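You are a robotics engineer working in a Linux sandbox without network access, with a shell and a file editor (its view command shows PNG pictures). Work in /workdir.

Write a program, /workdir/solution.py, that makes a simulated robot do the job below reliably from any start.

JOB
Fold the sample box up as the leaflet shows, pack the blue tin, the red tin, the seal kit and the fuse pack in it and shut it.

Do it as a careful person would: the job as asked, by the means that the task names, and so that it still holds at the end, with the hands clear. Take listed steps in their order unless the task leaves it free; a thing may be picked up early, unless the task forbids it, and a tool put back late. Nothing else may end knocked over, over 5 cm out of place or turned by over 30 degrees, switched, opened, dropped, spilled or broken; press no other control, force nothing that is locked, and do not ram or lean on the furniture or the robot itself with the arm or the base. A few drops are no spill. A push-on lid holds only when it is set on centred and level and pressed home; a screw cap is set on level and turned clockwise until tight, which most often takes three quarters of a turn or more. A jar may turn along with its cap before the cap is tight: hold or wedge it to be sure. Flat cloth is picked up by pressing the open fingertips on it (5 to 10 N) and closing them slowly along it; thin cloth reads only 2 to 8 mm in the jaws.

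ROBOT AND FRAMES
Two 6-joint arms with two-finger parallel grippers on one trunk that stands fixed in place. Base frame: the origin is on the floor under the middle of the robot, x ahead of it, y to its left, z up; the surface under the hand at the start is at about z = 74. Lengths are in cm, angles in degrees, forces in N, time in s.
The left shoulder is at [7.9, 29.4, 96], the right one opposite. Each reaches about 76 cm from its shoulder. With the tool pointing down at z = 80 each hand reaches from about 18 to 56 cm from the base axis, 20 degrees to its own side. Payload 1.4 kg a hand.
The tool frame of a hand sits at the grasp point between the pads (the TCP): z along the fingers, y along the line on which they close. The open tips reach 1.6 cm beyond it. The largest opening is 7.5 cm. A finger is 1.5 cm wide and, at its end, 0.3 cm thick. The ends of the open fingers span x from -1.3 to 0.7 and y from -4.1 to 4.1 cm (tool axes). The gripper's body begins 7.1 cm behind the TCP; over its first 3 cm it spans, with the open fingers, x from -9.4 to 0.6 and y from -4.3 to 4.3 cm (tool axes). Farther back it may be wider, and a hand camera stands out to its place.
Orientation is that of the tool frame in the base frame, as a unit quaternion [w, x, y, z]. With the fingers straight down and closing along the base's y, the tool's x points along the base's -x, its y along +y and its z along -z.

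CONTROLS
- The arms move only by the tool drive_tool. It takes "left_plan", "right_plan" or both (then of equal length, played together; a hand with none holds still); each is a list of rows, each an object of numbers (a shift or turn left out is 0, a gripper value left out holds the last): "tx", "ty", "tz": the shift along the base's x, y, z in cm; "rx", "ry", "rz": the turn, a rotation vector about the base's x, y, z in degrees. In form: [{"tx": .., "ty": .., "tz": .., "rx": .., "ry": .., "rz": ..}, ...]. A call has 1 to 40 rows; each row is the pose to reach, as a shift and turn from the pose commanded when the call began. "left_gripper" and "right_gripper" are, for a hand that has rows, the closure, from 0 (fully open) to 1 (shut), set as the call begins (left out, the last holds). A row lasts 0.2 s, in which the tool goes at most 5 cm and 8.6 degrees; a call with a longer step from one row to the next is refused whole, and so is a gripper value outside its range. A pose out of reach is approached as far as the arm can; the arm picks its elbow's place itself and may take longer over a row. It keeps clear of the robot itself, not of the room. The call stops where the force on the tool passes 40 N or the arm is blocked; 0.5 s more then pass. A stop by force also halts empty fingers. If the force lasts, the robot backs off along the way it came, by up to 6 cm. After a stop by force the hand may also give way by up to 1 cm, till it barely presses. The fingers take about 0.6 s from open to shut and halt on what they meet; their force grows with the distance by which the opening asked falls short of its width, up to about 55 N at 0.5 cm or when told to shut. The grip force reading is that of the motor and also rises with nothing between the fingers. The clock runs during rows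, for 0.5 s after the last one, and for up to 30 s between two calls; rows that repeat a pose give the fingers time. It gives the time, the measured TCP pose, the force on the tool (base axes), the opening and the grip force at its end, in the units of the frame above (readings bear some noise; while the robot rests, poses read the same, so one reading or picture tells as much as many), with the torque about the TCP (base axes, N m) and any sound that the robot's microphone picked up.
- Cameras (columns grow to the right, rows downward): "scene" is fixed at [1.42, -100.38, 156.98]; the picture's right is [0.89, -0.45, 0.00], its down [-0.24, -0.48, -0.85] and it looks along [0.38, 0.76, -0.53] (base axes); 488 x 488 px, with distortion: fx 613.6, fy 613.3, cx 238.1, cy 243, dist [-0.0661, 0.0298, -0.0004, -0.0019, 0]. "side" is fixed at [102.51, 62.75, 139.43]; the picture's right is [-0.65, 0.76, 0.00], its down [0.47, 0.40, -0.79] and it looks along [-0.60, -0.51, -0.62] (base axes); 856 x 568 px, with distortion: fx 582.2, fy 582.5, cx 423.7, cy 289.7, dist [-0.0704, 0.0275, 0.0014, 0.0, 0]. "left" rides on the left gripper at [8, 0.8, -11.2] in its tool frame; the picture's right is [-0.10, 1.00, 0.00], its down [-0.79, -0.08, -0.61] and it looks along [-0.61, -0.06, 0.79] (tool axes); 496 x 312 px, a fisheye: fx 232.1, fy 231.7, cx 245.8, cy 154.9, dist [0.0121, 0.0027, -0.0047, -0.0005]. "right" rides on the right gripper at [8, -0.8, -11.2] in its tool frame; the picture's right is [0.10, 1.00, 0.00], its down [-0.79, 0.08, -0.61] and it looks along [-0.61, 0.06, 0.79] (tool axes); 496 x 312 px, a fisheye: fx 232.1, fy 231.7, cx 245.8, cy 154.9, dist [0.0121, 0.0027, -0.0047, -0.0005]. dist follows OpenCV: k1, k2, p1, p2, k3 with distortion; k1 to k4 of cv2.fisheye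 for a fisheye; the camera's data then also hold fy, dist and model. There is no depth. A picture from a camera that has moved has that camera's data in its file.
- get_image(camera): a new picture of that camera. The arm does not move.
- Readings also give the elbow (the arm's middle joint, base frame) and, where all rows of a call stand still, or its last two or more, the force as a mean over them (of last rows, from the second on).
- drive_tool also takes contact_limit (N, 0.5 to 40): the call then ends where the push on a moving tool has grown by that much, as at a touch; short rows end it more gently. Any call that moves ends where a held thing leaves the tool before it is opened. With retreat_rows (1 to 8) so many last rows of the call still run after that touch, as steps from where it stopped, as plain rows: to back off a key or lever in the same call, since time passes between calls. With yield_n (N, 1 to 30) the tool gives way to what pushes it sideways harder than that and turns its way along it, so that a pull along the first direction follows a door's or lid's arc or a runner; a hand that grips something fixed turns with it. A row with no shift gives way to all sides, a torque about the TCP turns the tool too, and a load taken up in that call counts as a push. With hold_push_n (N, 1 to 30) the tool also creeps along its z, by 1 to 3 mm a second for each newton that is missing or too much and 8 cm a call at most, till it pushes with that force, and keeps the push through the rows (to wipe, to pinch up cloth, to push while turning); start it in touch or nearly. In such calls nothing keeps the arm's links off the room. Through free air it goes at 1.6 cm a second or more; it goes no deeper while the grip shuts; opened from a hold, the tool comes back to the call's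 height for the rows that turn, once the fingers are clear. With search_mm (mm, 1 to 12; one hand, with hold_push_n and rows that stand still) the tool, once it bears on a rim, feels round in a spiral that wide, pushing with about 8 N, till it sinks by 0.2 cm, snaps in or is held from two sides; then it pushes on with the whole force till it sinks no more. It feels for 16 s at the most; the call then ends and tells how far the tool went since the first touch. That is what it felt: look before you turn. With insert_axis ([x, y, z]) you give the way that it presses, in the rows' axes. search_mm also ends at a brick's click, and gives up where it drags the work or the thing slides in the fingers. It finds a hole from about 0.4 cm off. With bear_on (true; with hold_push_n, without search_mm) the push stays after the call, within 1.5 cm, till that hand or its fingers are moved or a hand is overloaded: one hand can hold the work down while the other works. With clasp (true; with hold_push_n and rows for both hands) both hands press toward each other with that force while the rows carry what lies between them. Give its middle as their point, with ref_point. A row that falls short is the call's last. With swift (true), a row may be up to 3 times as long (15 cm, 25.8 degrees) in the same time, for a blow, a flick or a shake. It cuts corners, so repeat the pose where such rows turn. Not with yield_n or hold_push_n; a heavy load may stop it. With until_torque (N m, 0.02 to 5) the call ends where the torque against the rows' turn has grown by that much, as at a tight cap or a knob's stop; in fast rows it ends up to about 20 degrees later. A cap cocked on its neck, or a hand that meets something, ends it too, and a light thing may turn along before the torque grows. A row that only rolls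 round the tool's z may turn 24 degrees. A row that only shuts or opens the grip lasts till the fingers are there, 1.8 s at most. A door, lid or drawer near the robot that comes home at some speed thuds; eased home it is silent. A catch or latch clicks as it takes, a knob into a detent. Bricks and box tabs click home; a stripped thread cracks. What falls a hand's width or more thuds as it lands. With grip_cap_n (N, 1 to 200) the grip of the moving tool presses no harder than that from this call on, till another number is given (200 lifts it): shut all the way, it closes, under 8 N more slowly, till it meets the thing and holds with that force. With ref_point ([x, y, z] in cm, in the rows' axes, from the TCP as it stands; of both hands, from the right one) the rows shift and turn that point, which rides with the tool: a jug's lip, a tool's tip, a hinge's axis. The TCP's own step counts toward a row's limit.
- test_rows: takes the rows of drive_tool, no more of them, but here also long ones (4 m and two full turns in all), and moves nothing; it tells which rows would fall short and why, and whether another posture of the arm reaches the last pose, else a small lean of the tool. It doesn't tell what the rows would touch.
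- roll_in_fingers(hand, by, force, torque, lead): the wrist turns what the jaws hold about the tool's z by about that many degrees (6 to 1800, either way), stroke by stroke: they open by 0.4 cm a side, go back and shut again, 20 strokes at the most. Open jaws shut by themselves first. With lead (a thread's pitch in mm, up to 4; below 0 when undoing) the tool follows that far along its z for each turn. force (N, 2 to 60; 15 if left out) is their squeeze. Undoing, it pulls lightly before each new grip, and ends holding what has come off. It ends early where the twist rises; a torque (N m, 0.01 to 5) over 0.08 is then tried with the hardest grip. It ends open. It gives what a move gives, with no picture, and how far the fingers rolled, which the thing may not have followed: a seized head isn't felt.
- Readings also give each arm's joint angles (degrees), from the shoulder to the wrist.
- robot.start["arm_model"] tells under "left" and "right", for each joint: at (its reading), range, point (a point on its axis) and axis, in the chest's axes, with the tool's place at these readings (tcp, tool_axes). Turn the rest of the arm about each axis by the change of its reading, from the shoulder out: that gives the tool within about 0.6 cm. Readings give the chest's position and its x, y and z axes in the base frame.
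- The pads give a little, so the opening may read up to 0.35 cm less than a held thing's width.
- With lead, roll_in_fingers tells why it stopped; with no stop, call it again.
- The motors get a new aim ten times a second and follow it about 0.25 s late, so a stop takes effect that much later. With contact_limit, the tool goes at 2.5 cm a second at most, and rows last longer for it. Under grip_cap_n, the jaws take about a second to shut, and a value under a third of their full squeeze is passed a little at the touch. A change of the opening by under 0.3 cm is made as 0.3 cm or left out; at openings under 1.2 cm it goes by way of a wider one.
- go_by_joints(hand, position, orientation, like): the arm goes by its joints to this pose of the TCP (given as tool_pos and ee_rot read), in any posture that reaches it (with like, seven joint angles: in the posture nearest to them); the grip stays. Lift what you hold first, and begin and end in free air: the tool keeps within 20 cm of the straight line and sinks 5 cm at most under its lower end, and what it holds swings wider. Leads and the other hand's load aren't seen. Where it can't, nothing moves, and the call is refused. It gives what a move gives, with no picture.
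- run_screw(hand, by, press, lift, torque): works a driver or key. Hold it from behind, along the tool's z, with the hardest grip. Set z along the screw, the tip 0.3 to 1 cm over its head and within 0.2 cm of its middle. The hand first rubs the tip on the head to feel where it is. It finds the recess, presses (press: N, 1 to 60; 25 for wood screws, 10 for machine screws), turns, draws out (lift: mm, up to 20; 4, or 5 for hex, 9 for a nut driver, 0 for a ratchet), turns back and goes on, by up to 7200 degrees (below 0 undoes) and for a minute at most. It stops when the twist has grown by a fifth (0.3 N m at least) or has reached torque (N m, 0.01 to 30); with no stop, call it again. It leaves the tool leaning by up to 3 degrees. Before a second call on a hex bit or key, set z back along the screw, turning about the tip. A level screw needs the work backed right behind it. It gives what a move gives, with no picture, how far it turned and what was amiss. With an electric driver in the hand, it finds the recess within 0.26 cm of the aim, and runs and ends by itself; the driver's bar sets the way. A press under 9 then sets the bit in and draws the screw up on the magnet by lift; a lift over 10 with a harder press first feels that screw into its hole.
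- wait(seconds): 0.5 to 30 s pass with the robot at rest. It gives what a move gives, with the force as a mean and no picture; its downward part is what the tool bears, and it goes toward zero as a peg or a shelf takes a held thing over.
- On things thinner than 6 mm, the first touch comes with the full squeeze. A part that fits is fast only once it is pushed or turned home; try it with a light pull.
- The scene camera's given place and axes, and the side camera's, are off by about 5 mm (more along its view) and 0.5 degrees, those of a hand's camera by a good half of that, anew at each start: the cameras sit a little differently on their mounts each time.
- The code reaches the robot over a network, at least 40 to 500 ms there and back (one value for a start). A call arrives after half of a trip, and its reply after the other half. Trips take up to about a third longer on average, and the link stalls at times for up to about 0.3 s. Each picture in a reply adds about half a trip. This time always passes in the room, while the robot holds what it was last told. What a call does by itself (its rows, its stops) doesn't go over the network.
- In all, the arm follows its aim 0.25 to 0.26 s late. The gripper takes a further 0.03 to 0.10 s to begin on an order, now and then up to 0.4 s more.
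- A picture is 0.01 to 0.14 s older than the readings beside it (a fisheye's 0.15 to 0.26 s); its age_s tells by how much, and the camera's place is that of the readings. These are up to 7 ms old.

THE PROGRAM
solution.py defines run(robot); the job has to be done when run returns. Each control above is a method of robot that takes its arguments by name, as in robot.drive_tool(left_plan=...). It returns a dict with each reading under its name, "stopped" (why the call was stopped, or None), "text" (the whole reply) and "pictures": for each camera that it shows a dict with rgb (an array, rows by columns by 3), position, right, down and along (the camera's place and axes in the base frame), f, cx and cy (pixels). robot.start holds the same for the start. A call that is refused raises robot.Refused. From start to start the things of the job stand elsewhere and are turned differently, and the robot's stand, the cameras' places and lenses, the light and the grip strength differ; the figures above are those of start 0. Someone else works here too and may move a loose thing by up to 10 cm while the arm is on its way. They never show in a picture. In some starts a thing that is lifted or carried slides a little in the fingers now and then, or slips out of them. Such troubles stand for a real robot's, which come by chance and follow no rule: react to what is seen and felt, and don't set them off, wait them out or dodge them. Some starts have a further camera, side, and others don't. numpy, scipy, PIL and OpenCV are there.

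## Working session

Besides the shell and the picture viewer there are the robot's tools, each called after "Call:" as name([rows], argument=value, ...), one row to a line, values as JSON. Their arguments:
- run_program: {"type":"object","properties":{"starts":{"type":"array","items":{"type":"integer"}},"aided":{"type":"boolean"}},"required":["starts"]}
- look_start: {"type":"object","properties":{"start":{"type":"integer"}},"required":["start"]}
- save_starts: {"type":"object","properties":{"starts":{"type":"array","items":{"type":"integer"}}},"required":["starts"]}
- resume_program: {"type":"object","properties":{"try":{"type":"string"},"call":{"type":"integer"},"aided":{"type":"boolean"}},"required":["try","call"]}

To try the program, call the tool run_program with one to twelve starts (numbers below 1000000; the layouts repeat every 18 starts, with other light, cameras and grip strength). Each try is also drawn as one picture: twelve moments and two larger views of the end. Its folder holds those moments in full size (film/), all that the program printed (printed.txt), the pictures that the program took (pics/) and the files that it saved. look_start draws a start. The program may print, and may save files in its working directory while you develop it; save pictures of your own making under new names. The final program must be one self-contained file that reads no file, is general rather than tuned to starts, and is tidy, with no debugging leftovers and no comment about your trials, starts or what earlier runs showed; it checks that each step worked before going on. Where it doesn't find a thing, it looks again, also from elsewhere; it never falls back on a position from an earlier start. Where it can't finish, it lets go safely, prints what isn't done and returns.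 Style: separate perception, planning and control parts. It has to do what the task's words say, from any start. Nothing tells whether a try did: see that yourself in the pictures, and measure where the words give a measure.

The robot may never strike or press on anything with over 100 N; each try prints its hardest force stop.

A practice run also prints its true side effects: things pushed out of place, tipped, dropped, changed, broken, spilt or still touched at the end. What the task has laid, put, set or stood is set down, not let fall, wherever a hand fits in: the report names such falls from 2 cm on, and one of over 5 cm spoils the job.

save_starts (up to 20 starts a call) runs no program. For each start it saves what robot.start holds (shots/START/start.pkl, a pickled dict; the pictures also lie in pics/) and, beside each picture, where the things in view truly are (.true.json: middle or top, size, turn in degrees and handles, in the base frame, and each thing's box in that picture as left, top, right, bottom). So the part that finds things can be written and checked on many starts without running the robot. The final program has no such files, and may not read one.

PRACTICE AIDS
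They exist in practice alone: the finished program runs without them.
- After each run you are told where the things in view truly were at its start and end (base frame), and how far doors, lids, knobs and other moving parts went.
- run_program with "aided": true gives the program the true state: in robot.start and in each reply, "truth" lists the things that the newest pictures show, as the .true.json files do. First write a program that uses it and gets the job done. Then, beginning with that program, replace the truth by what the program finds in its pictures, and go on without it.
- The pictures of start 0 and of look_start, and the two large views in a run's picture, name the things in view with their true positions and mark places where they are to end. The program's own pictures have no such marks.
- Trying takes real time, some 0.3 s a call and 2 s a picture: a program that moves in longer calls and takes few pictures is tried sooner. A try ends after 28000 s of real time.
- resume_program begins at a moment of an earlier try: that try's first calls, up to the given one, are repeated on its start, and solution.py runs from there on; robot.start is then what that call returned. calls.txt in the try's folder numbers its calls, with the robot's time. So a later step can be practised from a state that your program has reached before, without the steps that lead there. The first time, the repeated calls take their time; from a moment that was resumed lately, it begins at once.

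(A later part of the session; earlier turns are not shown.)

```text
truly, at the start (base frame, cm): sample box middle [42.4, 0.7, 74.1], turned -5.0 degrees; blue tin middle [68.7, -15.9, 74.9], turned 107.0 degrees; sample box inside top [42.4, 0.8, 74.3], turned -5.0 degrees; red tin middle [44.1, -25.5, 74.9], turned -96.0 degrees; seal kit middle [46.2, 52.8, 74.9], turned -21.0 degrees; fuse pack middle [30.4, 45.5, 74.9], turned -162.0 degrees; sample box left front ear middle [29.4, -10.1, 74.1], turned to -0.0 degrees (shut 90.0, open 0.0); sample box front wall middle [41.4, -10.9, 74.1], turned to -0.0 degrees (shut 90.0, open 0.0); sample box left side middle [30.3, 1.7, 74.1], turned to 0.0 degrees (shut 90.0, open 0.0); sample box wall top middle [41.2, -13.7, 74.1], turned to -0.0 degrees (shut 90.0, open 0.0); sample box inner wall middle [41.0, -16.4, 74.1], turned to 0.0 degrees (shut 90.0, open 0.0); sample box left lid wing middle [33.2, 24.5, 74.1], turned to 0.0 degrees (shut 90.0, open 0.0); sample box left back ear middle [31.3, 13.2, 74.1], turned to 0.0 degrees (shut 90.0, open 0.0); sample box lid middle [44.2, 23.3, 74.1], turned to 0.0 degrees (shut 90.0, open 0.0); sample box back wall middle [43.3, 12.3, 74.1], turned to -0.0 degrees (shut 90.0, open 0.0); sample box right front ear middle [53.5, -12.0, 74.1], turned to -0.0 degrees (shut 90.0, open 0.0)
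truly, at the end (base frame, cm): sample box middle [37.2, -4.8, 74.1], turned 3.0 degrees; blue tin middle [41.8, -7.9, 75.2], turned -71.0 degrees; sample box inside top [37.2, -4.6, 74.3], turned 3.0 degrees; red tin middle [33.1, -8.5, 75.2], turned 86.0 degrees; seal kit middle [41.4, -0.8, 75.2], turned -86.0 degrees; fuse pack middle [32.7, -0.6, 75.2], turned 93.0 degrees; sample box wall top middle [37.7, -13.6, 79.1], turned to 88.5 degrees (shut 90.0, open 0.0); sample box front wall middle [37.7, -14.0, 76.6], turned to 89.4 degrees (shut 90.0, open 0.0); sample box inner wall middle [37.7, -13.3, 76.7], turned to 90.6 degrees (shut 90.0, open 0.0); sample box lid flap middle [37.7, -12.8, 76.4], turned to 85.1 degrees (shut 90.0, open 0.0); sample box left side middle [27.5, -5.4, 76.6], turned to 89.6 degrees (shut 90.0, open 0.0); sample box left lid wing middle [27.9, -4.9, 76.8], turned to 87.9 degrees (shut 90.0, open 0.0); sample box lid middle [37.2, -4.1, 78.7], turned to 94.6 degrees (shut 90.0, open 0.0); sample box back wall middle [36.7, 4.4, 76.6], turned to 87.5 degrees (shut 90.0, open 0.0); sample box left back ear middle [29.8, 3.6, 76.6], turned to 89.4 degrees (shut 90.0, open 0.0); sample box right back ear middle [43.6, 4.4, 76.6], turned to 89.4 degrees (shut 90.0, open 0.0)
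truly, parts that move: sample box left front ear turns from 90 (shut) to 0 (open) degrees: -0 at the start, -48.2 to 160.4 on the way, 89.6 at the end; sample box front wall turns from 90 (shut) to 0 (open) degrees: -0 at the start, -1.8 to 90.7 on the way, 89.4 at the end; sample box left side turns from 90 (shut) to 0 (open) degrees: 0 at the start, 0 to 151.7 on the way, 89.6 at the end; sample box wall top turns from 90 (shut) to 0 (open) degrees: -0 at the start, -0.1 to 98.4 on the way, 88.5 at the end; sample box inner wall turns from 90 (shut) to 0 (open) degrees: 0 at the start, 0 to 109.9 on the way, 90.6 at the end; sample box left lid wing turns from 90 (shut) to 0 (open) degrees: 0 at the start, 0 to 152.2 on the way, 87.9 at the end; sample box left back ear turns from 90 (shut) to 0 (open) degrees: 0 at the start, -48.1 to 160.9 on the way, 89.4 at the end; sample box lid turns from 90 (shut) to 0 (open) degrees: 0 at the start, -1.2 to 94.7 on the way, 94.6 at the end
The box is folded, packed and shut.

start 322: the program ran to its end; ended at 1057 s after 698 calls; force stops 0; side effects: none; picture: runs/160_start322/film.png
truly, at the start (base frame, cm): sample box middle [41.0, -14.6, 74.1], turned 1.0 degrees; blue tin middle [43.6, -42.5, 74.9], turned 35.0 degrees; sample box inside top [41.0, -14.4, 74.3], turned 1.0 degrees; red tin middle [46.3, -52.4, 74.9], turned -19.0 degrees; seal kit middle [61.9, 33.5, 74.9], turned -126.0 degrees; fuse pack middle [29.4, 23.5, 74.9], turned 168.0 degrees; sample box left front ear middle [29.0, -26.4, 74.1], turned to -0.0 degrees (shut 90.0, open 0.0); sample box left lid wing middle [29.6, 8.4, 74.1], turned to 0.0 degrees (shut 90.0, open 0.0); sample box left back ear middle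 [28.7, -3.1, 74.1], turned to 0.0 degrees (shut 90.0, open 0.0); sample box front wall middle [41.1, -26.2, 74.1], turned to -0.0 degrees (shut 90.0, open 0.0); sample box wall top middle [41.1, -29.0, 74.1], turned to -0.0 degrees (shut 90.0, open 0.0); sample box left side middle [28.8, -14.7, 74.1], turned to 0.0 degrees (shut 90.0, open 0.0); sample box inner wall middle [41.1, -31.7, 74.1], turned to 0.0 degrees (shut 90.0, open 0.0); sample box lid middle [40.7, 8.2, 74.1], turned to 0.0 degrees (shut 90.0, open 0.0); sample box back wall middle [40.8, -2.9, 74.1], turned to -0.0 degrees (shut 90.0, open 0.0); sample box lid flap middle [40.6, 18.8, 74.1], turned to 0.0 degrees (shut 90.0, open 0.0)
truly, at the end (base frame, cm): sample box middle [39.7, -5.9, 74.1], turned 3.0 degrees; blue tin middle [44.3, -9.5, 75.2], turned -156.0 degrees; sample box inside top [39.7, -5.7, 74.3], turned 3.0 degrees; red tin middle [35.8, -10.0, 75.2], turned -150.0 degrees; seal kit middle [43.8, -1.9, 75.2], turned 93.0 degrees; fuse pack middle [35.3, -1.7, 75.2], turned 93.0 degrees; sample box wall top middle [40.1, -14.7, 79.1], turned to 87.6 degrees (shut 90.0, open 0.0); sample box front wall middle [40.2, -15.0, 76.6], turned to 89.4 degrees (shut 90.0, open 0.0); sample box inner wall middle [40.1, -14.3, 76.7], turned to 91.6 degrees (shut 90.0, open 0.0); sample box lid flap middle [40.1, -13.9, 76.4], turned to 85.2 degrees (shut 90.0, open 0.0); sample box left side middle [30.1, -6.3, 76.6], turned to 89.6 degrees (shut 90.0, open 0.0); sample box left lid wing middle [30.4, -5.9, 76.8], turned to 87.9 degrees (shut 90.0, open 0.0); sample box lid middle [39.7, -5.2, 78.7], turned to 94.5 degrees (shut 90.0, open 0.0); sample box back wall middle [39.3, 3.4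, 76.6], turned to 87.7 degrees (shut 90.0, open 0.0); sample box left back ear middle [32.4, 2.7, 76.6], turned to 89.4 degrees (shut 90.0, open 0.0); sample box right back ear middle [46.2, 3.3, 76.6], turned to 89.4 degrees (shut 90.0, open 0.0)
truly, parts that move: sample box left front ear turns from 90 (shut) to 0 (open) degrees: -0 at the start, -40.2 to 160.5 on the way, 89.6 at the end; sample box left lid wing turns from 90 (shut) to 0 (open) degrees: 0 at the start, -0.9 to 150.8 on the way, 87.9 at the end; sample box left back ear turns from 90 (shut) to 0 (open) degrees: 0 at the start, -40.1 to 160.7 on the way, 89.4 at the end; sample box front wall turns from 90 (shut) to 0 (open) degrees: -0 at the start, -1.2 to 90.6 on the way, 89.4 at the end; sample box wall top turns from 90 (shut) to 0 (open) degrees: -0 at the start, -0.1 to 98.5 on the way, 87.6 at the end; sample box left side turns from 90 (shut) to 0 (open) degrees: 0 at the start, 0 to 149.6 on the way, 89.6 at the end; sample box inner wall turns from 90 (shut) to 0 (open) degrees: 0 at the start, 0 to 109.7 on the way, 91.6 at the end; sample box lid turns from 90 (shut) to 0 (open) degrees: 0 at the start, -1.3 to 94.5 on the way, 94.5 at the end
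The box is folded, packed and shut.

start 323: the program ran to its end; ended at 1368 s after 723 calls; force stops 1, the hardest at 40 N; side effects: none; picture: runs/160_start323/film.png
truly, at the start (base frame, cm): sample box middle [37.8, 4.7, 74.1], turned -17.0 degrees; blue tin middle [31.9, -29.3, 74.9], turned -54.0 degrees; sample box inside top [37.9, 4.9, 74.3], turned -17.0 degrees; red tin middle [45.4, -19.9, 74.9], turned -76.0 degrees; seal kit middle [47.6, 48.2, 74.9], turned -134.0 degrees; fuse pack middle [31.5, 47.6, 74.9], turned -176.0 degrees; sample box wall top middle [33.6, -9.1, 74.1], turned to -0.0 degrees (shut 90.0, open 0.0); sample box front wall middle [34.4, -6.4, 74.1], turned to -0.0 degrees (shut 90.0, open 0.0); sample box inner wall middle [32.8, -11.7, 74.1], turned to 0.0 degrees (shut 90.0, open 0.0); sample box left front ear middle [22.8, -3.0, 74.1], turned to -0.0 degrees (shut 90.0, open 0.0); sample box right front ear middle [46.0, -10.1, 74.1], turned to -0.0 degrees (shut 90.0, open 0.0); sample box left back ear middle [29.6, 19.3, 74.1], turned to 0.0 degrees (shut 90.0, open 0.0); sample box left side middle [26.2, 8.2, 74.1], turned to 0.0 degrees (shut 90.0, open 0.0); sample box left lid wing middle [33.9, 30.0, 74.1], turned to 0.0 degrees (shut 90.0, open 0.0); sample box right side middle [49.4, 1.1, 74.1], turned to 0.0 degrees (shut 90.0, open 0.0); sample box back wall middle [41.2, 15.8, 74.1], turned to -0.0 degrees (shut 90.0, open 0.0)
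truly, at the end (base frame, cm): sample box middle [38.7, -5.5, 74.1], turned 3.0 degrees; blue tin middle [43.3, -9.1, 75.2], turned 144.0 degrees; sample box inside top [38.7, -5.3, 74.3], turned 3.0 degrees; red tin middle [35.0, -9.5, 75.2], turned 107.0 degrees; seal kit middle [42.9, -1.1, 75.2], turned 94.0 degrees; fuse pack middle [34.2, -1.3, 75.2], turned 94.0 degrees; sample box wall top middle [39.3, -14.3, 79.1], turned to 90.2 degrees (shut 90.0, open 0.0); sample box front wall middle [39.3, -14.7, 76.6], turned to 89.4 degrees (shut 90.0, open 0.0); sample box inner wall middle [39.2, -14.0, 76.6], turned to 88.9 degrees (shut 90.0, open 0.0); sample box lid flap middle [39.2, -13.5, 76.4], turned to 85.1 degrees (shut 90.0, open 0.0); sample box left side middle [29.1, -6.1, 76.6], turned to 89.6 degrees (shut 90.0, open 0.0); sample box left lid wing middle [29.5, -5.6, 76.8], turned to 88.2 degrees (shut 90.0, open 0.0); sample box lid middle [38.7, -4.8, 78.7], turned to 94.6 degrees (shut 90.0, open 0.0); sample box back wall middle [38.2, 3.8, 76.6], turned to 87.5 degrees (shut 90.0, open 0.0); sample box left back ear middle [31.3, 2.9, 76.6], turned to 89.4 degrees (shut 90.0, open 0.0); sample box right side middle [48.4, -4.9, 76.6], turned to 89.6 degrees (shut 90.0, open 0.0)
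truly, parts that move: sample box wall top turns from 90 (shut) to 0 (open) degrees: -0 at the start, -0.1 to 98.4 on the way, 90.2 at the end; sample box front wall turns from 90 (shut) to 0 (open) degrees: -0 at the start, -0.4 to 90.6 on the way, 89.4 at the end; sample box inner wall turns from 90 (shut) to 0 (open) degrees: 0 at the start, 0 to 109.4 on the way, 88.9 at the end; sample box left front ear turns from 90 (shut) to 0 (open) degrees: -0 at the start, -41.6 to 160.5 on the way, 89.6 at the end; sample box right front ear turns from 90 (shut) to 0 (open) degrees: -0 at the start, -45.2 to 157.3 on the way, 89.6 at the end; sample box left back ear turns from 90 (shut) to 0 (open) degrees: 0 at the start, -41.5 to 160.9 on the way, 89.4 at the end; sample box left side turns from 90 (shut) to 0 (open) degrees: 0 at the start, 0 to 150 on the way, 89.6 at the end; sample box left lid wing turns from 90 (shut) to 0 (open) degrees: 0 at the start, -0.4 to 152.7 on the way, 88.2 at the end
raise the front wall: a move was cut short (stopped in row 4 (left hand): the force on the tool passed its limit at 40 N (the readings are from after the stop); the commanded pose is now the measured one)
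The box is folded, packed and shut.
```

```bash
cd /workdir && cp solution.py dev/final_160.py && ls runs/160_start315 runs/160_start315/pics | head -80; cat runs/160_start315/printed.txt; tail -40 runs/160_start315/calls.txt | cut -c1-220; wc -l src/*.py
```

```text
runs/160_start315:
calls.txt
film
film.png
pics
printed.txt
solution.py

runs/160_start315/pics:
000_left.json
000_left.png
000_right.json
000_right.png
000_scene.json
000_scene.png
000_side.json
000_side.png
008_scene.json
008_scene.png
009_side.json
009_side.png
010_right.json
010_right.png
011_left.json
011_left.png
016_right.json
016_right.png
020_right.json
020_right.png
023_right.json
023_right.png
027_right.json
027_right.png
031_right.json
031_right.png
039_left.json
039_left.png
042_left.json
042_left.png
046_left.json
046_left.png
049_left.json
049_left.png
053_left.json
053_left.png
058_scene.json
058_scene.png
059_side.json
059_side.png
062_right.json
062_right.png
066_right.json
066_right.png
069_left.json
069_left.png
073_left.json
073_left.png
074_scene.json
074_scene.png
075_side.json
075_side.png
079_right.json
079_right.png
089_right.json
089_right.png
096_right.json
096_right.png
106_right.json
106_right.png
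110_right.json
110_right.png
118_right.json
118_right.png
125_right.json
125_right.png
126_left.json
126_left.png
127_scene.json
127_scene.png
141_right.json
make room: a move was cut short (stopped in row 3 (right hand): the held thing left the tool; the commanded pose is now the measured one)
pack the red tin: the left hand finds no free way
pack the red tin: the left hand finds no free way
pack the red tin: the left hand finds no free way
pack the red tin: the left hand finds no free way
Not done: pack the red tin, pack the seal kit, pack the fuse pack, crease the lid, shut the lid
568 917.6 s drive_tool
569 917.8 s get_image
570 918.3 s test_rows
571 923.0 s drive_tool
572 924.4 s drive_tool
573 925.0 s test_rows
574 925.3 s test_rows
575 925.7 s test_rows
576 926.1 s test_rows
577 926.4 s test_rows
578 926.8 s test_rows
579 927.1 s test_rows
580 927.4 s test_rows
581 927.8 s get_image
582 928.7 s test_rows
583 929.1 s test_rows
584 929.4 s test_rows
585 929.8 s test_rows
586 930.2 s test_rows
587 930.6 s test_rows
588 930.9 s test_rows
589 931.4 s test_rows
590 931.7 s get_image
591 932.6 s test_rows
592 933.0 s test_rows
593 933.3 s test_rows
594 933.6 s test_rows
595 934.0 s test_rows
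596 934.4 s test_rows
597 934.8 s test_rows
598 935.1 s test_rows
599 935.4 s get_image
600 936.4 s test_rows
601 936.8 s test_rows
602 937.3 s test_rows
603 937.6 s test_rows
604 937.9 s test_rows
605 938.2 s test_rows
606 938.6 s test_rows
607 939.0 s test_rows
   239 src/1_model.py
   419 src/2_perception.py
   411 src/3_planning.py
   246 src/4_control.py
   887 src/5_steps.py
  2202 total
```

View /workdir/runs/160_start315/film.png

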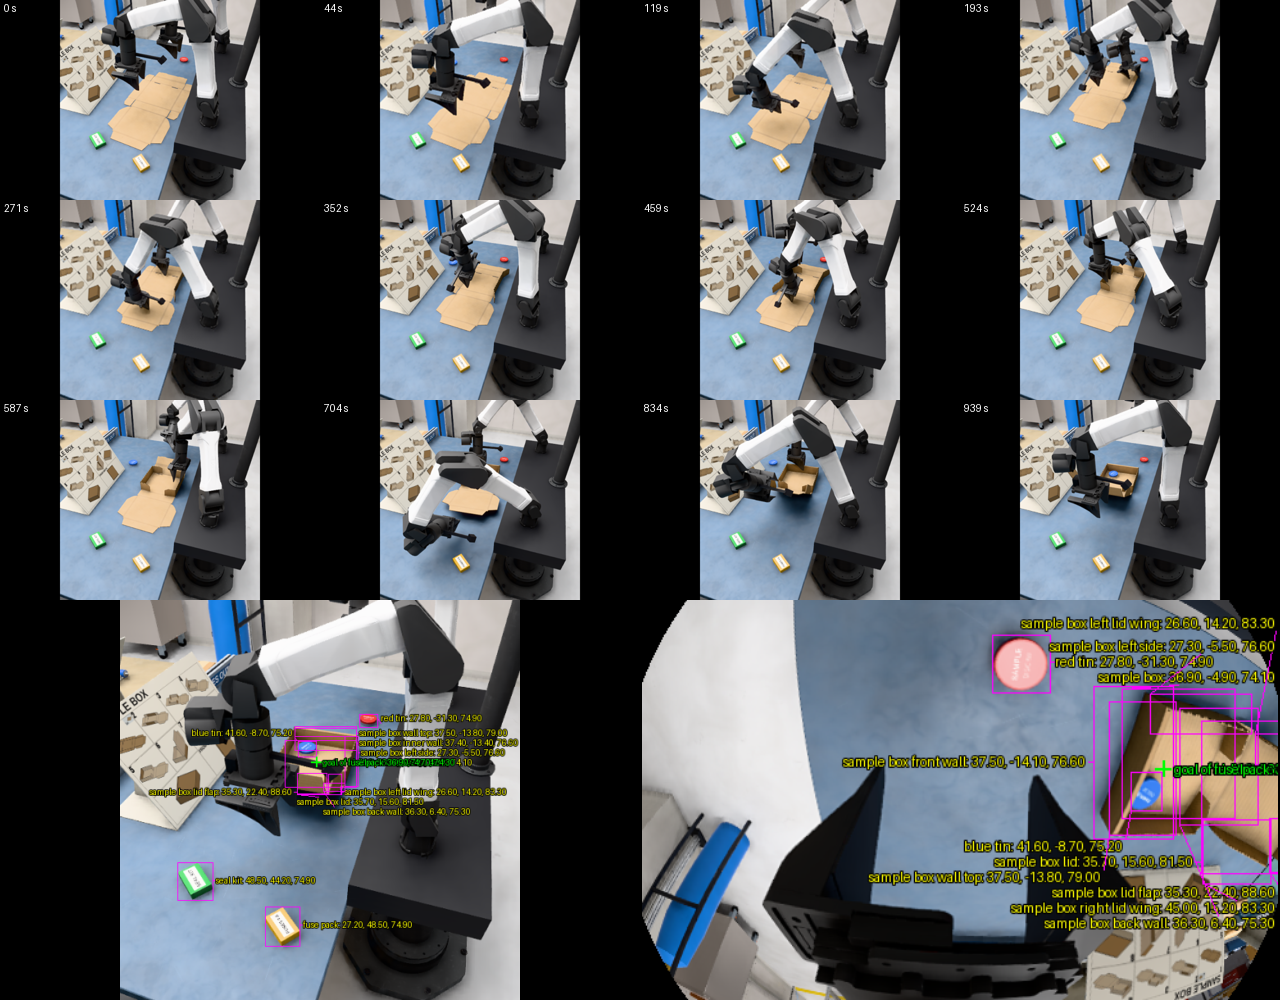

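```bash
cd /workdir && cat src/2_perception.py
```

```text
# =============================================================================
# Perception
# =============================================================================

class Camera:
    """The place and the lens of the camera that took a picture."""

    def __init__(self, picture):
        self.lens = {key: picture[key] for key in ('f', 'fy', 'cx', 'cy', 'dist', 'model')}
        self.position = np.array(picture['position'], float)
        self.axes = np.array([picture[key] for key in ('right', 'down', 'along')], float).T

    def moved(self, step):
        camera = copy.copy(self)
        camera.position, camera.axes = self.position + step[:3], turn(step[3:]) @ self.axes
        return camera

    def project(self, points):
        x, y, z = np.moveaxis((points - self.position) @ self.axes, -1, 0)
        k = self.lens['dist']
        if self.lens['model'] == 'fisheye':
            r = np.hypot(x, y) + 1e-9
            angle = np.arctan2(r, z)
            a2 = np.minimum(angle ** 2, 2.2)
            scale = angle * (1 + a2 * (k[0] + a2 * (k[1] + a2 * (k[2] + a2 * k[3])))) / r
            a, b = x * scale, y * scale
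        else:
            x, y = x / np.maximum(z, 1), y / np.maximum(z, 1)
            r2 = x * x + y * y
            scale = 1 + r2 * (k[0] + r2 * (k[1] + r2 * k[4]))
            a = x * scale + 2 * k[2] * x * y + k[3] * (r2 + 2 * x * x)
            b = y * scale + k[2] * (r2 + 2 * y * y) + 2 * k[3] * x * y
        return np.clip(np.stack([self.lens['f'] * a + self.lens['cx'], self.lens['fy'] * b + self.lens['cy']], -1), -9e3, 9e3)


def tints(rgb):
    """Warmth, greenness and brightness of each pixel. A colour cast only shifts the first two."""
    red, green, blue = np.log(rgb + 8).transpose(2, 0, 1)
    return red - blue, green - (red + blue) / 2, rgb.max(2)


def table_tint(picture):
    """The tint that the table has in a camera, from a picture of much of it: it is the bluest large thing there."""
    middle = GRID[(abs(GRID[..., 0] - 39) < 12) & (abs(GRID[..., 1]) < 55)]
    pixels = Camera(picture).project(middle)
    seen = np.stack([sample(image, pixels) for image in tints(picture['rgb'].astype(np.float32))], 1)
    seen = seen[seen[:, 2] > 0.45 * np.percentile(seen[:, 2], 85)]
    return np.median(seen[seen[:, 0] <= np.percentile(seen[:, 0], 30)], 0) + (0.03, 0, 0)


class View(Camera):
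    """A picture with its camera, and what each pixel seems to show.

    slack tells how far the camera's place (cm) and direction (degrees) may be off.
    """

    def __init__(self, picture, slack):
        super().__init__(picture)
        self.slack = np.repeat(slack, 3)
        rgb = cv2.GaussianBlur(picture['rgb'].astype(np.float32), (0, 0), 0.7)
        (warmth, greenness, value), table = tints(rgb), picture['table']
        alike = (abs(warmth - table[0]) < 0.16) & (abs(greenness - table[1]) < 0.06) & (value > 0.48 * table[2])
        if alike.sum() > 1500:
            table = [np.median(a[alike]) for a in (warmth, greenness, value)]
        self.warmth, self.greenness, self.value = warmth - table[0], greenness - table[1], value / table[2]
        shade = np.clip(self.warmth - 0.8, 0, 0.5)
        self.card = (self.value > 0.4 - 0.6 * shade) & (self.warmth > 0.5) & (abs(self.greenness - 0.05 - shade / 4) < 0.11)
        glaring = (self.value > 0.85) & (warmth > max(0.07, table[0] + 0.33)) & (greenness > max(0.025, table[1] + 0.015))
        self.card |= glaring & (self.greenness < 0.16)
        self.table = (self.value > 0.4) & (abs(self.warmth) < 0.2) & (abs(self.greenness) < 0.06)
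        bare = self.table | (self.value > 0.15) & (self.warmth < 0.08)
        self.lit = (self.value > 0.4) | self.card | bare
        self.label = (self.value > 1) & (abs(self.warmth - 0.35) < 0.2)
        self.contrast = (rgb[..., 0] - rgb[..., 2]) / table[2]
        self.card_votes = (1.3 * self.card - 0.7 * bare - 0.3 * self.lit).astype(np.float32)[::2, ::2].copy()

    def from_above(self, image, height):
        """An image of this view laid over the grid of the table, as if all it shows were at that height."""
        return sample(image, self.project(GRID + Z * height))

    def cover(self, outlines, scale=1):
        """The pixels that these outlines cover."""
        pixels = np.split(self.project(np.vstack(outlines)) / scale, np.cumsum([len(o) for o in outlines])[:-1])
        return paint(self.lit[::scale, ::scale].shape, pixels)

    def colour(self, name):
        """The pixels that have the colour of a thing."""
        warmth, greenness = self.warmth, self.greenness
        return (self.value > 0.3) & {
            'blue tin': (warmth + 2 * greenness < -0.27) & (warmth < -0.08),
            'red tin': (warmth > 0.5) & (greenness < -0.1),
            'seal kit': (greenness > 0.13) & (warmth < 0.55) & (warmth + greenness > 0.25),
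            'fuse pack': (warmth > 0.55) & (greenness > 0.02)}[name]


CELL = 0.5
GRID = np.stack(np.meshgrid(np.arange(8, 90, CELL), np.arange(-72, 72, CELL), [TABLE], indexing='ij'), -1)[:, :, 0]
WITHIN_REACH = np.clip((74 - norm(abs(GRID[..., :2]) - (7.9, 29.4))) / 12, 0, 1) * (abs(GRID[..., 1]) < 66)


def on_grid(points):
    """Column and row of places on the grid of the table."""
    return (np.asarray(points)[..., 1::-1] - GRID[0, 0, 1::-1]) / CELL


def sample(image, pixels):
    pixels = np.asarray(pixels, np.float32)
    flat = pixels if pixels.ndim == 3 else pixels.reshape(1, -1, 2)
    return cv2.remap(image.astype(np.float32), flat[..., 0], flat[..., 1], cv2.INTER_LINEAR).reshape(pixels.shape[:-1])


def paint(shape, polygons):
    mask = np.zeros(shape, np.uint8)
    for polygon in polygons:
        cv2.fillPoly(mask, [np.round(polygon * 16).astype(np.int32)], 1, shift=4)
    return mask


def cells_under(outlines):
    return paint(GRID.shape[:2], [on_grid(outline) for outline in outlines])


def distance_to(mask):
    """For each cell of the grid, how far the nearest cell of a mask is."""
    return cv2.distanceTransform(np.uint8(mask == 0), cv2.DIST_L2, 5) * CELL


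def climb(state, score, steps, halvings=3):
    """Pattern search for the state with the best score."""
    best = score(state)
    for level in range(halvings + 1):
        for _ in range(12):
            before = best
            for name, step in steps.items():
                for sign in (1, -1):
                    other = state.but({name: state[name] + sign * step / 2 ** level})
                    value = score(other)
                    if value > best:
                        state, best = other, value
                        break
            if best == before:
                break
    return state, best


# --- the box -----------------------------------------------------------------

Fit = namedtuple('Fit', 'box doubt moves information support')


def doubts(degrees, *creases):
    return dict.fromkeys(creases, degrees)


def overlap(box, views):
    """How well the box covers the card in the views."""
    outlines = box.outlines()
    return sum(cv2.sumElems(view.card_votes * view.cover(outlines, 2))[0] for view in views)


def search_box(box, views, spread):
    """Coarse search for the place and for the angles that are in doubt; spread gives the doubt of each."""
    def score(other):
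        return overlap(other, views) - 3 * sum(((other[name] - box[name]) / spread[name]) ** 2 for name in spread)

    steps = {name: min(doubt, 4 if name in 'xy' else 8) for name, doubt in spread.items()}
    found = climb(box, score, {name: step for name, step in steps.items() if name not in CREASES}, 2)[0]
    for name in 2 * [name for name in CREASES if spread.get(name, 0) > 8]:
        angles = box[name] + np.arange(-2.5 * spread[name], 2.5 * spread[name], 5)
        least = -60 if 'ear' in name.split() else -3
        found = max([found] + [found.but({name: a}) for a in angles if least < a < 130], key=score)
    return climb(found, score, steps, 2)[0]


def _edges():
    points, directions, panels = [], [], []
    for index, panel in enumerate(PANELS.values()):
        p, d = along_outline(panel.outline, 0.7)
        middle = (p + np.roll(p, -1, 0)) / 2
        points, directions, panels = points + [middle], directions + [d], panels + [index] * len(p)
    return np.vstack(points), np.vstack(directions), np.array(panels)


EDGE_POINTS, EDGE_DIRECTIONS, EDGE_PANELS = _edges()
Matches = namedtuple('Matches', 'points panels normals pixels expected')


def place_points(box, points, panels):
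    frames = box.panel_frames()
    axes, origins = np.array([f[0] for f in frames])[panels], np.array([f[1] for f in frames])[panels]
    return np.einsum('nij,nj->ni', axes, points) + origins


def match_outline(box, view, reach):
    """For points on the box's outline in a view, the nearby pixels where the card really ends."""
    def pixels_of(points):
        return view.project(place_points(box, points, EDGE_PANELS))

    middle = pixels_of(EDGE_POINTS)
    normals = unit(pixels_of(EDGE_POINTS + 0.1 * EDGE_DIRECTIONS) - middle)[:, ::-1] * [1, -1]
    covered = view.cover(box.outlines())
    ahead, behind = (sample(covered, middle + normals * side * 2.5) for side in (1, -1))
    normals *= np.where(ahead < behind, 1, -1)[:, None]
    face = np.sign(((pixels_of(EDGE_POINTS + Z * CARD / 2) - middle) * normals).sum(1))
    points = EDGE_POINTS + Z * CARD / 2 * face[:, None]
    pixels = pixels_of(points)
    free = (abs(ahead - behind) > 0.9) & (sample(covered, pixels + 5 * normals) < 0.1)
    keep = free & (sample(view.lit, pixels + 3 * normals) > 0.9) & (sample(view.lit, pixels - 3 * normals) > 0.9)
    points, panels, normals, pixels = points[keep], EDGE_PANELS[keep], normals[keep], pixels[keep]
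    if not keep.any():
        return Matches(points, panels, normals, pixels, 0)
    offsets = np.arange(-reach - 3, reach + 3.1, 0.5)
    line = pixels[:, None] + normals[:, None] * offsets[:, None]
    contrast, card, lit = (sample(image, line) for image in (view.contrast, view.card, view.lit))
    drop = contrast[:, 4:-8] - contrast[:, 8:-4]
    drop *= (card[:, :-12] > 0.5) & (card[:, 12:] < 0.5) & (lit[:, 12:] > 0.9) & (lit[:, 9:-3] > 0.9)
    best = np.clip((drop / (1 + 0.5 * (offsets[6:-6] / reach) ** 2)).argmax(1), 1, drop.shape[1] - 2)
    before, peak, after = (drop[np.arange(len(best)), best + i] for i in (-1, 0, 1))
    good = (peak > 0.08) & (peak >= np.maximum(before, after))
    shift = offsets[6:-6][best] + 0.25 * (before - after) / np.minimum(before - 2 * peak + after, -1e-6)
    return Matches(points[good], panels[good], normals[good], (pixels + normals * shift[:, None])[good], len(good))


def refine_box(box, views, spread, expected=None, reaches=(8, 5, 3, 3)):
    """Fit the box's outline to the views, letting each camera move within its slack."""
    names, count = list(spread), len(spread)
    stiffness = np.concatenate([list(spread.values())] + [view.slack for view in views]) ** -2.0
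    prior = np.r_[[(expected or box)[name] for name in names], np.zeros(6 * len(views))]
    state = np.r_[[box[name] for name in names], np.zeros(6 * len(views))]

    def unpack(state):
        return box.but(zip(names, state)), [v.moved(m) for v, m in zip(views, state[count:].reshape(-1, 6))]

    def misses(state):
        guess, cameras = unpack(state)
        return np.concatenate([((view.project(place_points(guess, m.points, m.panels)) - m.pixels) * m.normals).sum(1)
                               for view, m in zip(cameras, matches)])

    for reach in reaches:
        guess, cameras = unpack(state)
        matches = [match_outline(guess, view, reach) for view in cameras]
        miss = misses(state)
        slope = np.stack([(misses(state + 0.02 * e) - miss) / 0.02 for e in np.eye(len(state))], 1)
        for _ in range(4):
            weight = 0.5 / (1 + (miss * 4 / reach) ** 2)
            information = slope.T @ (slope * weight[:, None])
            step = np.linalg.solve(information + np.diag(stiffness), slope.T @ (weight * miss) + stiffness * (state - prior))
            state, miss = state - step, miss - slope @ step
    doubt = dict(zip(names, np.sqrt(np.diag(np.linalg.inv(information + np.diag(stiffness))))))
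    support = (abs(miss) < 1.5).sum() / max(40, sum(m.expected for m in matches))
    return Fit(unpack(state)[0], doubt, state[count:].reshape(-1, 6), information, support)


def fit_box(box, views, spread):
    """The best fit of the box, tried from several angles of each crease that is in great doubt."""
    fit = refine_box(search_box(box, views, spread), views, spread, box)
    for name in [name for name in CREASES if spread.get(name, 0) > 20]:
        starts = [fit.box.but({name: angle}) for angle in range(0, 121, 20) if 12 < abs(angle - fit.box[name]) < 2 * spread[name]]
        fits = [refine_box(start, views, spread, box) for start in starts]
        fit = max([fit] + fits, key=lambda other: other.support + 0.01 * (other is fit))
    return fit


def fit_camera(box, view):
    """How the camera of a view has to move so that the flat blank lies where it is seen."""
    seen, _ = climb(box, lambda other: overlap(other, [view]), {'x': 2, 'y': 2, 'yaw': 3}, 2)
    spin = vec(0, 0, box['yaw'] - seen['yaw'])
    shift = box.world(NONE) + turn(spin) @ (view.position - seen.world(NONE)) - view.position
    loose = view.moved(np.r_[shift, spin])
    loose.slack = np.repeat((2.0, 6.0), 3)
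    fit = refine_box(box, [loose], {}, reaches=(20, 14, 9, 6, 4, 3, 3))
    total = turn_of(turn(fit.moves[0, 3:]) @ turn(spin))
    return fit._replace(moves=np.r_[shift + fit.moves[0, :3], total])


FINGER_EDGES = [((0.5, 4.1, 1.12), (0, 1, 0.2)), ((0.5, 4.185, 0.72), (0, 1, 0.2)), ((0.5, 4.295, 0.12), (0, 1, 0.2)),
                ((0.5, 4.4, -0.48), (0, 1, 0.2)), ((0.5, 4.53, -1), (0, 1, 0.25)), ((0.05, 3.8, 1.43), (0, -1, 0.25)),
                ((-0.67, 3.8, 1.19), (0, -1, 0.2)), ((-1.17, 3.8, 0.69), (0, -1, 0.15))] + 3 * [((0.5, 3.94, 1.58), (0, 0, 1))]


def fit_mount(view, position, axes):
    """How far a hand's camera sits from its given place (tool axes), from the outline of the open fingers."""
    edges = np.array([np.array(edge) * [1, side, 1] for side in (1, -1) for edge in FINGER_EDGES]) @ axes.T
    points = edges[:, 0] + position
    brightness = np.clip(view.value, 0.28, 0.72)
    pixels = view.project(points)
    normals = unit(view.project(points + 0.05 * edges[:, 1]) - pixels)
    slopes = np.stack([(view.project(points - 0.01 * axis) - pixels) / 0.01 for axis in axes.T], -1)
    shifts = np.mgrid[-0.9:0.91:0.06, -0.9:0.91:0.06, -0.9:0.91:0.06].reshape(3, -1).T
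    moved = pixels + np.einsum('pik,gk->gpi', slopes, shifts)
    shift = shifts[(sample(brightness, moved + 1.2 * normals) - sample(brightness, moved - 1.2 * normals)).sum(1).argmax()]
    offsets = np.arange(-3, 3.1, 0.25)
    for _ in range(3):
        line = view.project(points - axes @ shift)[:, None] + normals[:, None] * offsets[:, None]
        rise = np.clip(np.diff(sample(brightness, line)), 0, None) ** 2
        misses = rise @ (offsets[1:] - 0.125) / (rise.sum(1) + 1e-9)
        shift = shift + np.linalg.lstsq(np.einsum('pi,pik->pk', normals, slopes), misses, rcond=None)[0]
    return shift


def find_blank(views):
    """Where the flat blank lies, from views in which it may be anywhere."""
    votes = sum(view.from_above(1.0 * view.card - view.table - 0.3 * (view.lit & ~view.card), CARD) for view in views)
    votes = np.clip(votes, -1, 1)
    best = None
    for yaw in range(0, 360, 4):
        shape = paint((161, 161), [o[:, 1::-1] / CELL + 80 for o in Box.flat(0, 0, yaw).outlines()])
        rim = cv2.dilate(shape, np.ones((7, 7))) - shape
        score = cv2.filter2D(votes, -1, shape.astype(np.float32) - rim, borderType=cv2.BORDER_CONSTANT)
        cell = np.unravel_index(score.argmax(), score.shape)
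        if best is None or score[cell] > best[0]:
            best = score[cell], Box.flat(*GRID[cell][:2], yaw)
    spread = {'x': 3, 'y': 3, 'yaw': 6}
    middle = best[1].world(V * 7.8)
    about = Box.flat(*(2 * middle - best[1].world(NONE))[:2], best[1]['yaw'] + 180)
    return max((refine_box(box, views, spread, reaches=(20, 14, 9, 6, 4, 3)) for box in (best[1], about)),
               key=lambda fit: fit.support)


# --- the things and the table ------------------------------------------------

def thing_votes(view, name, box):
    """For each pixel, how much it speaks for a thing on the table and how much against."""
    beside_box = cv2.dilate(view.cover(box.outlines()), np.ones((5, 5))) == 0
    own = view.colour(name) & (beside_box | (name != 'fuse pack'))
    return own, np.where(own, 1, 0.5 * view.label - view.table).astype(np.float32)


def packed_votes(view, name):
    """The same for a thing in the tray, where the fuse pack stands out by its label and its bright rim."""
    own = view.colour(name)
    if name == 'fuse pack':
        coloured = np.any([view.colour(other) for other in THINGS if other != name], 0)
        own = (own & (view.warmth > 0.95) & (view.greenness > 0.12) & (view.value > 1)) | view.label
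        own &= cv2.blur(np.float32(coloured), (25, 25)) < 0.1
    return own, np.where(own, 1, 0.5 * view.label - 0.4 * view.card - view.table).astype(np.float32)


def disc(inner, outer):
    r = np.hypot(*np.mgrid[-14:15, -14:15]) * CELL
    kernel = ((r >= inner) & (r < outer)).astype(np.float32)
    return kernel / kernel.sum()


def spot_thing(name, views, box, near=None):
    """The likeliest place of a thing on the table, or None: a patch of its colour with table around it."""
    scores = []
    for view in views:
        own, votes = thing_votes(view, name, box)
        colour, body = (cv2.filter2D(view.from_above(a, 1.3), -1, disc(0, 2.7)) for a in (own, votes))
        table, more = (cv2.filter2D(view.from_above(a, 0.5), -1, disc(5, 7)) for a in (view.table, own))
        alone = np.clip(table * 2, 0, 1) * np.clip(1.3 - 8 * more, 0, 1)
        scores.append(np.clip(colour * 4, 0, 1) * np.clip(body, 0, 1) * alone + 0.5 * np.minimum(body + 0.5, 0))
    score = np.sum(scores, 0) * WITHIN_REACH
    if near is not None:
        score *= norm(GRID[..., :2] - near.foot[:2]) < 14
    cell = np.unravel_index(score.argmax(), score.shape)
    return Thing(name=name, x=GRID[cell][0], y=GRID[cell][1], z=TABLE, yaw=0.0) if score[cell] > 0.25 else None


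def fit_thing(thing, views, votes):
    """Fit a thing's outline to votes in the views."""
    def tally(other):
        total = 0
        for view, image in zip(views, votes):
            hull = cv2.convexHull(view.project(other.corners()).astype(np.float32))[:, 0]
            corner, size = hull.min(0) - 1, np.minimum(np.ptp(hull, axis=0) + 2, 200)
            fine = np.moveaxis(np.mgrid[:size[1]:0.5, :size[0]:0.5][::-1], 0, -1)
            inside = paint(fine.shape[:2], [(hull - corner) * 2]) > 0
            total += sample(image, fine + corner)[inside].sum()
        return total

    steps = {'x': 0.8, 'y': 0.8} if thing.kind.round else {'x': 0.8, 'y': 0.8, 'yaw': 12}
    starts = [thing] if thing.kind.round else [thing.but(yaw=thing['yaw'] + a) for a in (0, 45, 90, 135)]
    return max((climb(start, tally, steps) for start in starts), key=lambda found: found[1])[0]


def find_thing(name, views, box, near=None):
    thing = spot_thing(name, views, box, near)
    if thing is None:
        return None
    return fit_thing(thing, views, [thing_votes(view, name, box)[1] for view in views])


def find_packed(name, view, box):
    """A thing that lies in the tray, or None."""
    own, votes = packed_votes(view, name)
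    score = cv2.filter2D(view.from_above(own, CARD + THING_HEIGHT), -1, disc(0, 2.2))
    score *= abs(box.local(GRID)[..., :2]).max(-1) < 8
    cell = np.unravel_index(score.argmax(), score.shape)
    if score[cell] < 0.3:
        return None
    return fit_thing(Thing(name=name, x=GRID[cell][0], y=GRID[cell][1], z=TABLE + CARD, yaw=0.0), [view], [votes])


def find_table(views, box, things):
    """The cells of the grid that are table top, with or without the box and the things on them."""
    bare = np.max([view.from_above(view.table, 0) for view in views], 0) > 0.5
    taken = cells_under(box.outlines())
    top = bare | (distance_to(taken) < 1.5)
    for thing in things:
        top |= norm(GRID[..., :2] - thing.foot[:2]) < thing.radius + 2
    top = cv2.morphologyEx(np.uint8(top), cv2.MORPH_CLOSE, np.ones((3, 3)))
    top = cv2.morphologyEx(top, cv2.MORPH_OPEN, np.ones((5, 5)))
    parts = cv2.connectedComponents(top)[1]
    top = parts == parts[tuple(np.int32(on_grid(box.world(NONE))[::-1]))]
    share = (bare & top).sum(1) / np.maximum(1, (distance_to(taken) > 1.5)[:, abs(GRID[0, :, 1]) < 45].sum(1))
    edge = GRID[np.argmax(share > 0.3), 0, 0]
    return top & (GRID[..., 0] >= edge), edge


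def find_furniture(top):
    """Points that stand for whatever takes up the far part of the table."""
    depth = distance_to(top)
    taken = ((GRID[..., 0] > 54) & (depth > 0.9))[::3, ::3]
    cells, depth = GRID[::3, ::3][taken], depth[::3, ::3][taken]
    return np.vstack([cells[(depth > height / 12) & (depth < height / 12 + 5)] + Z * height for height in range(0, 32, 2)])
```

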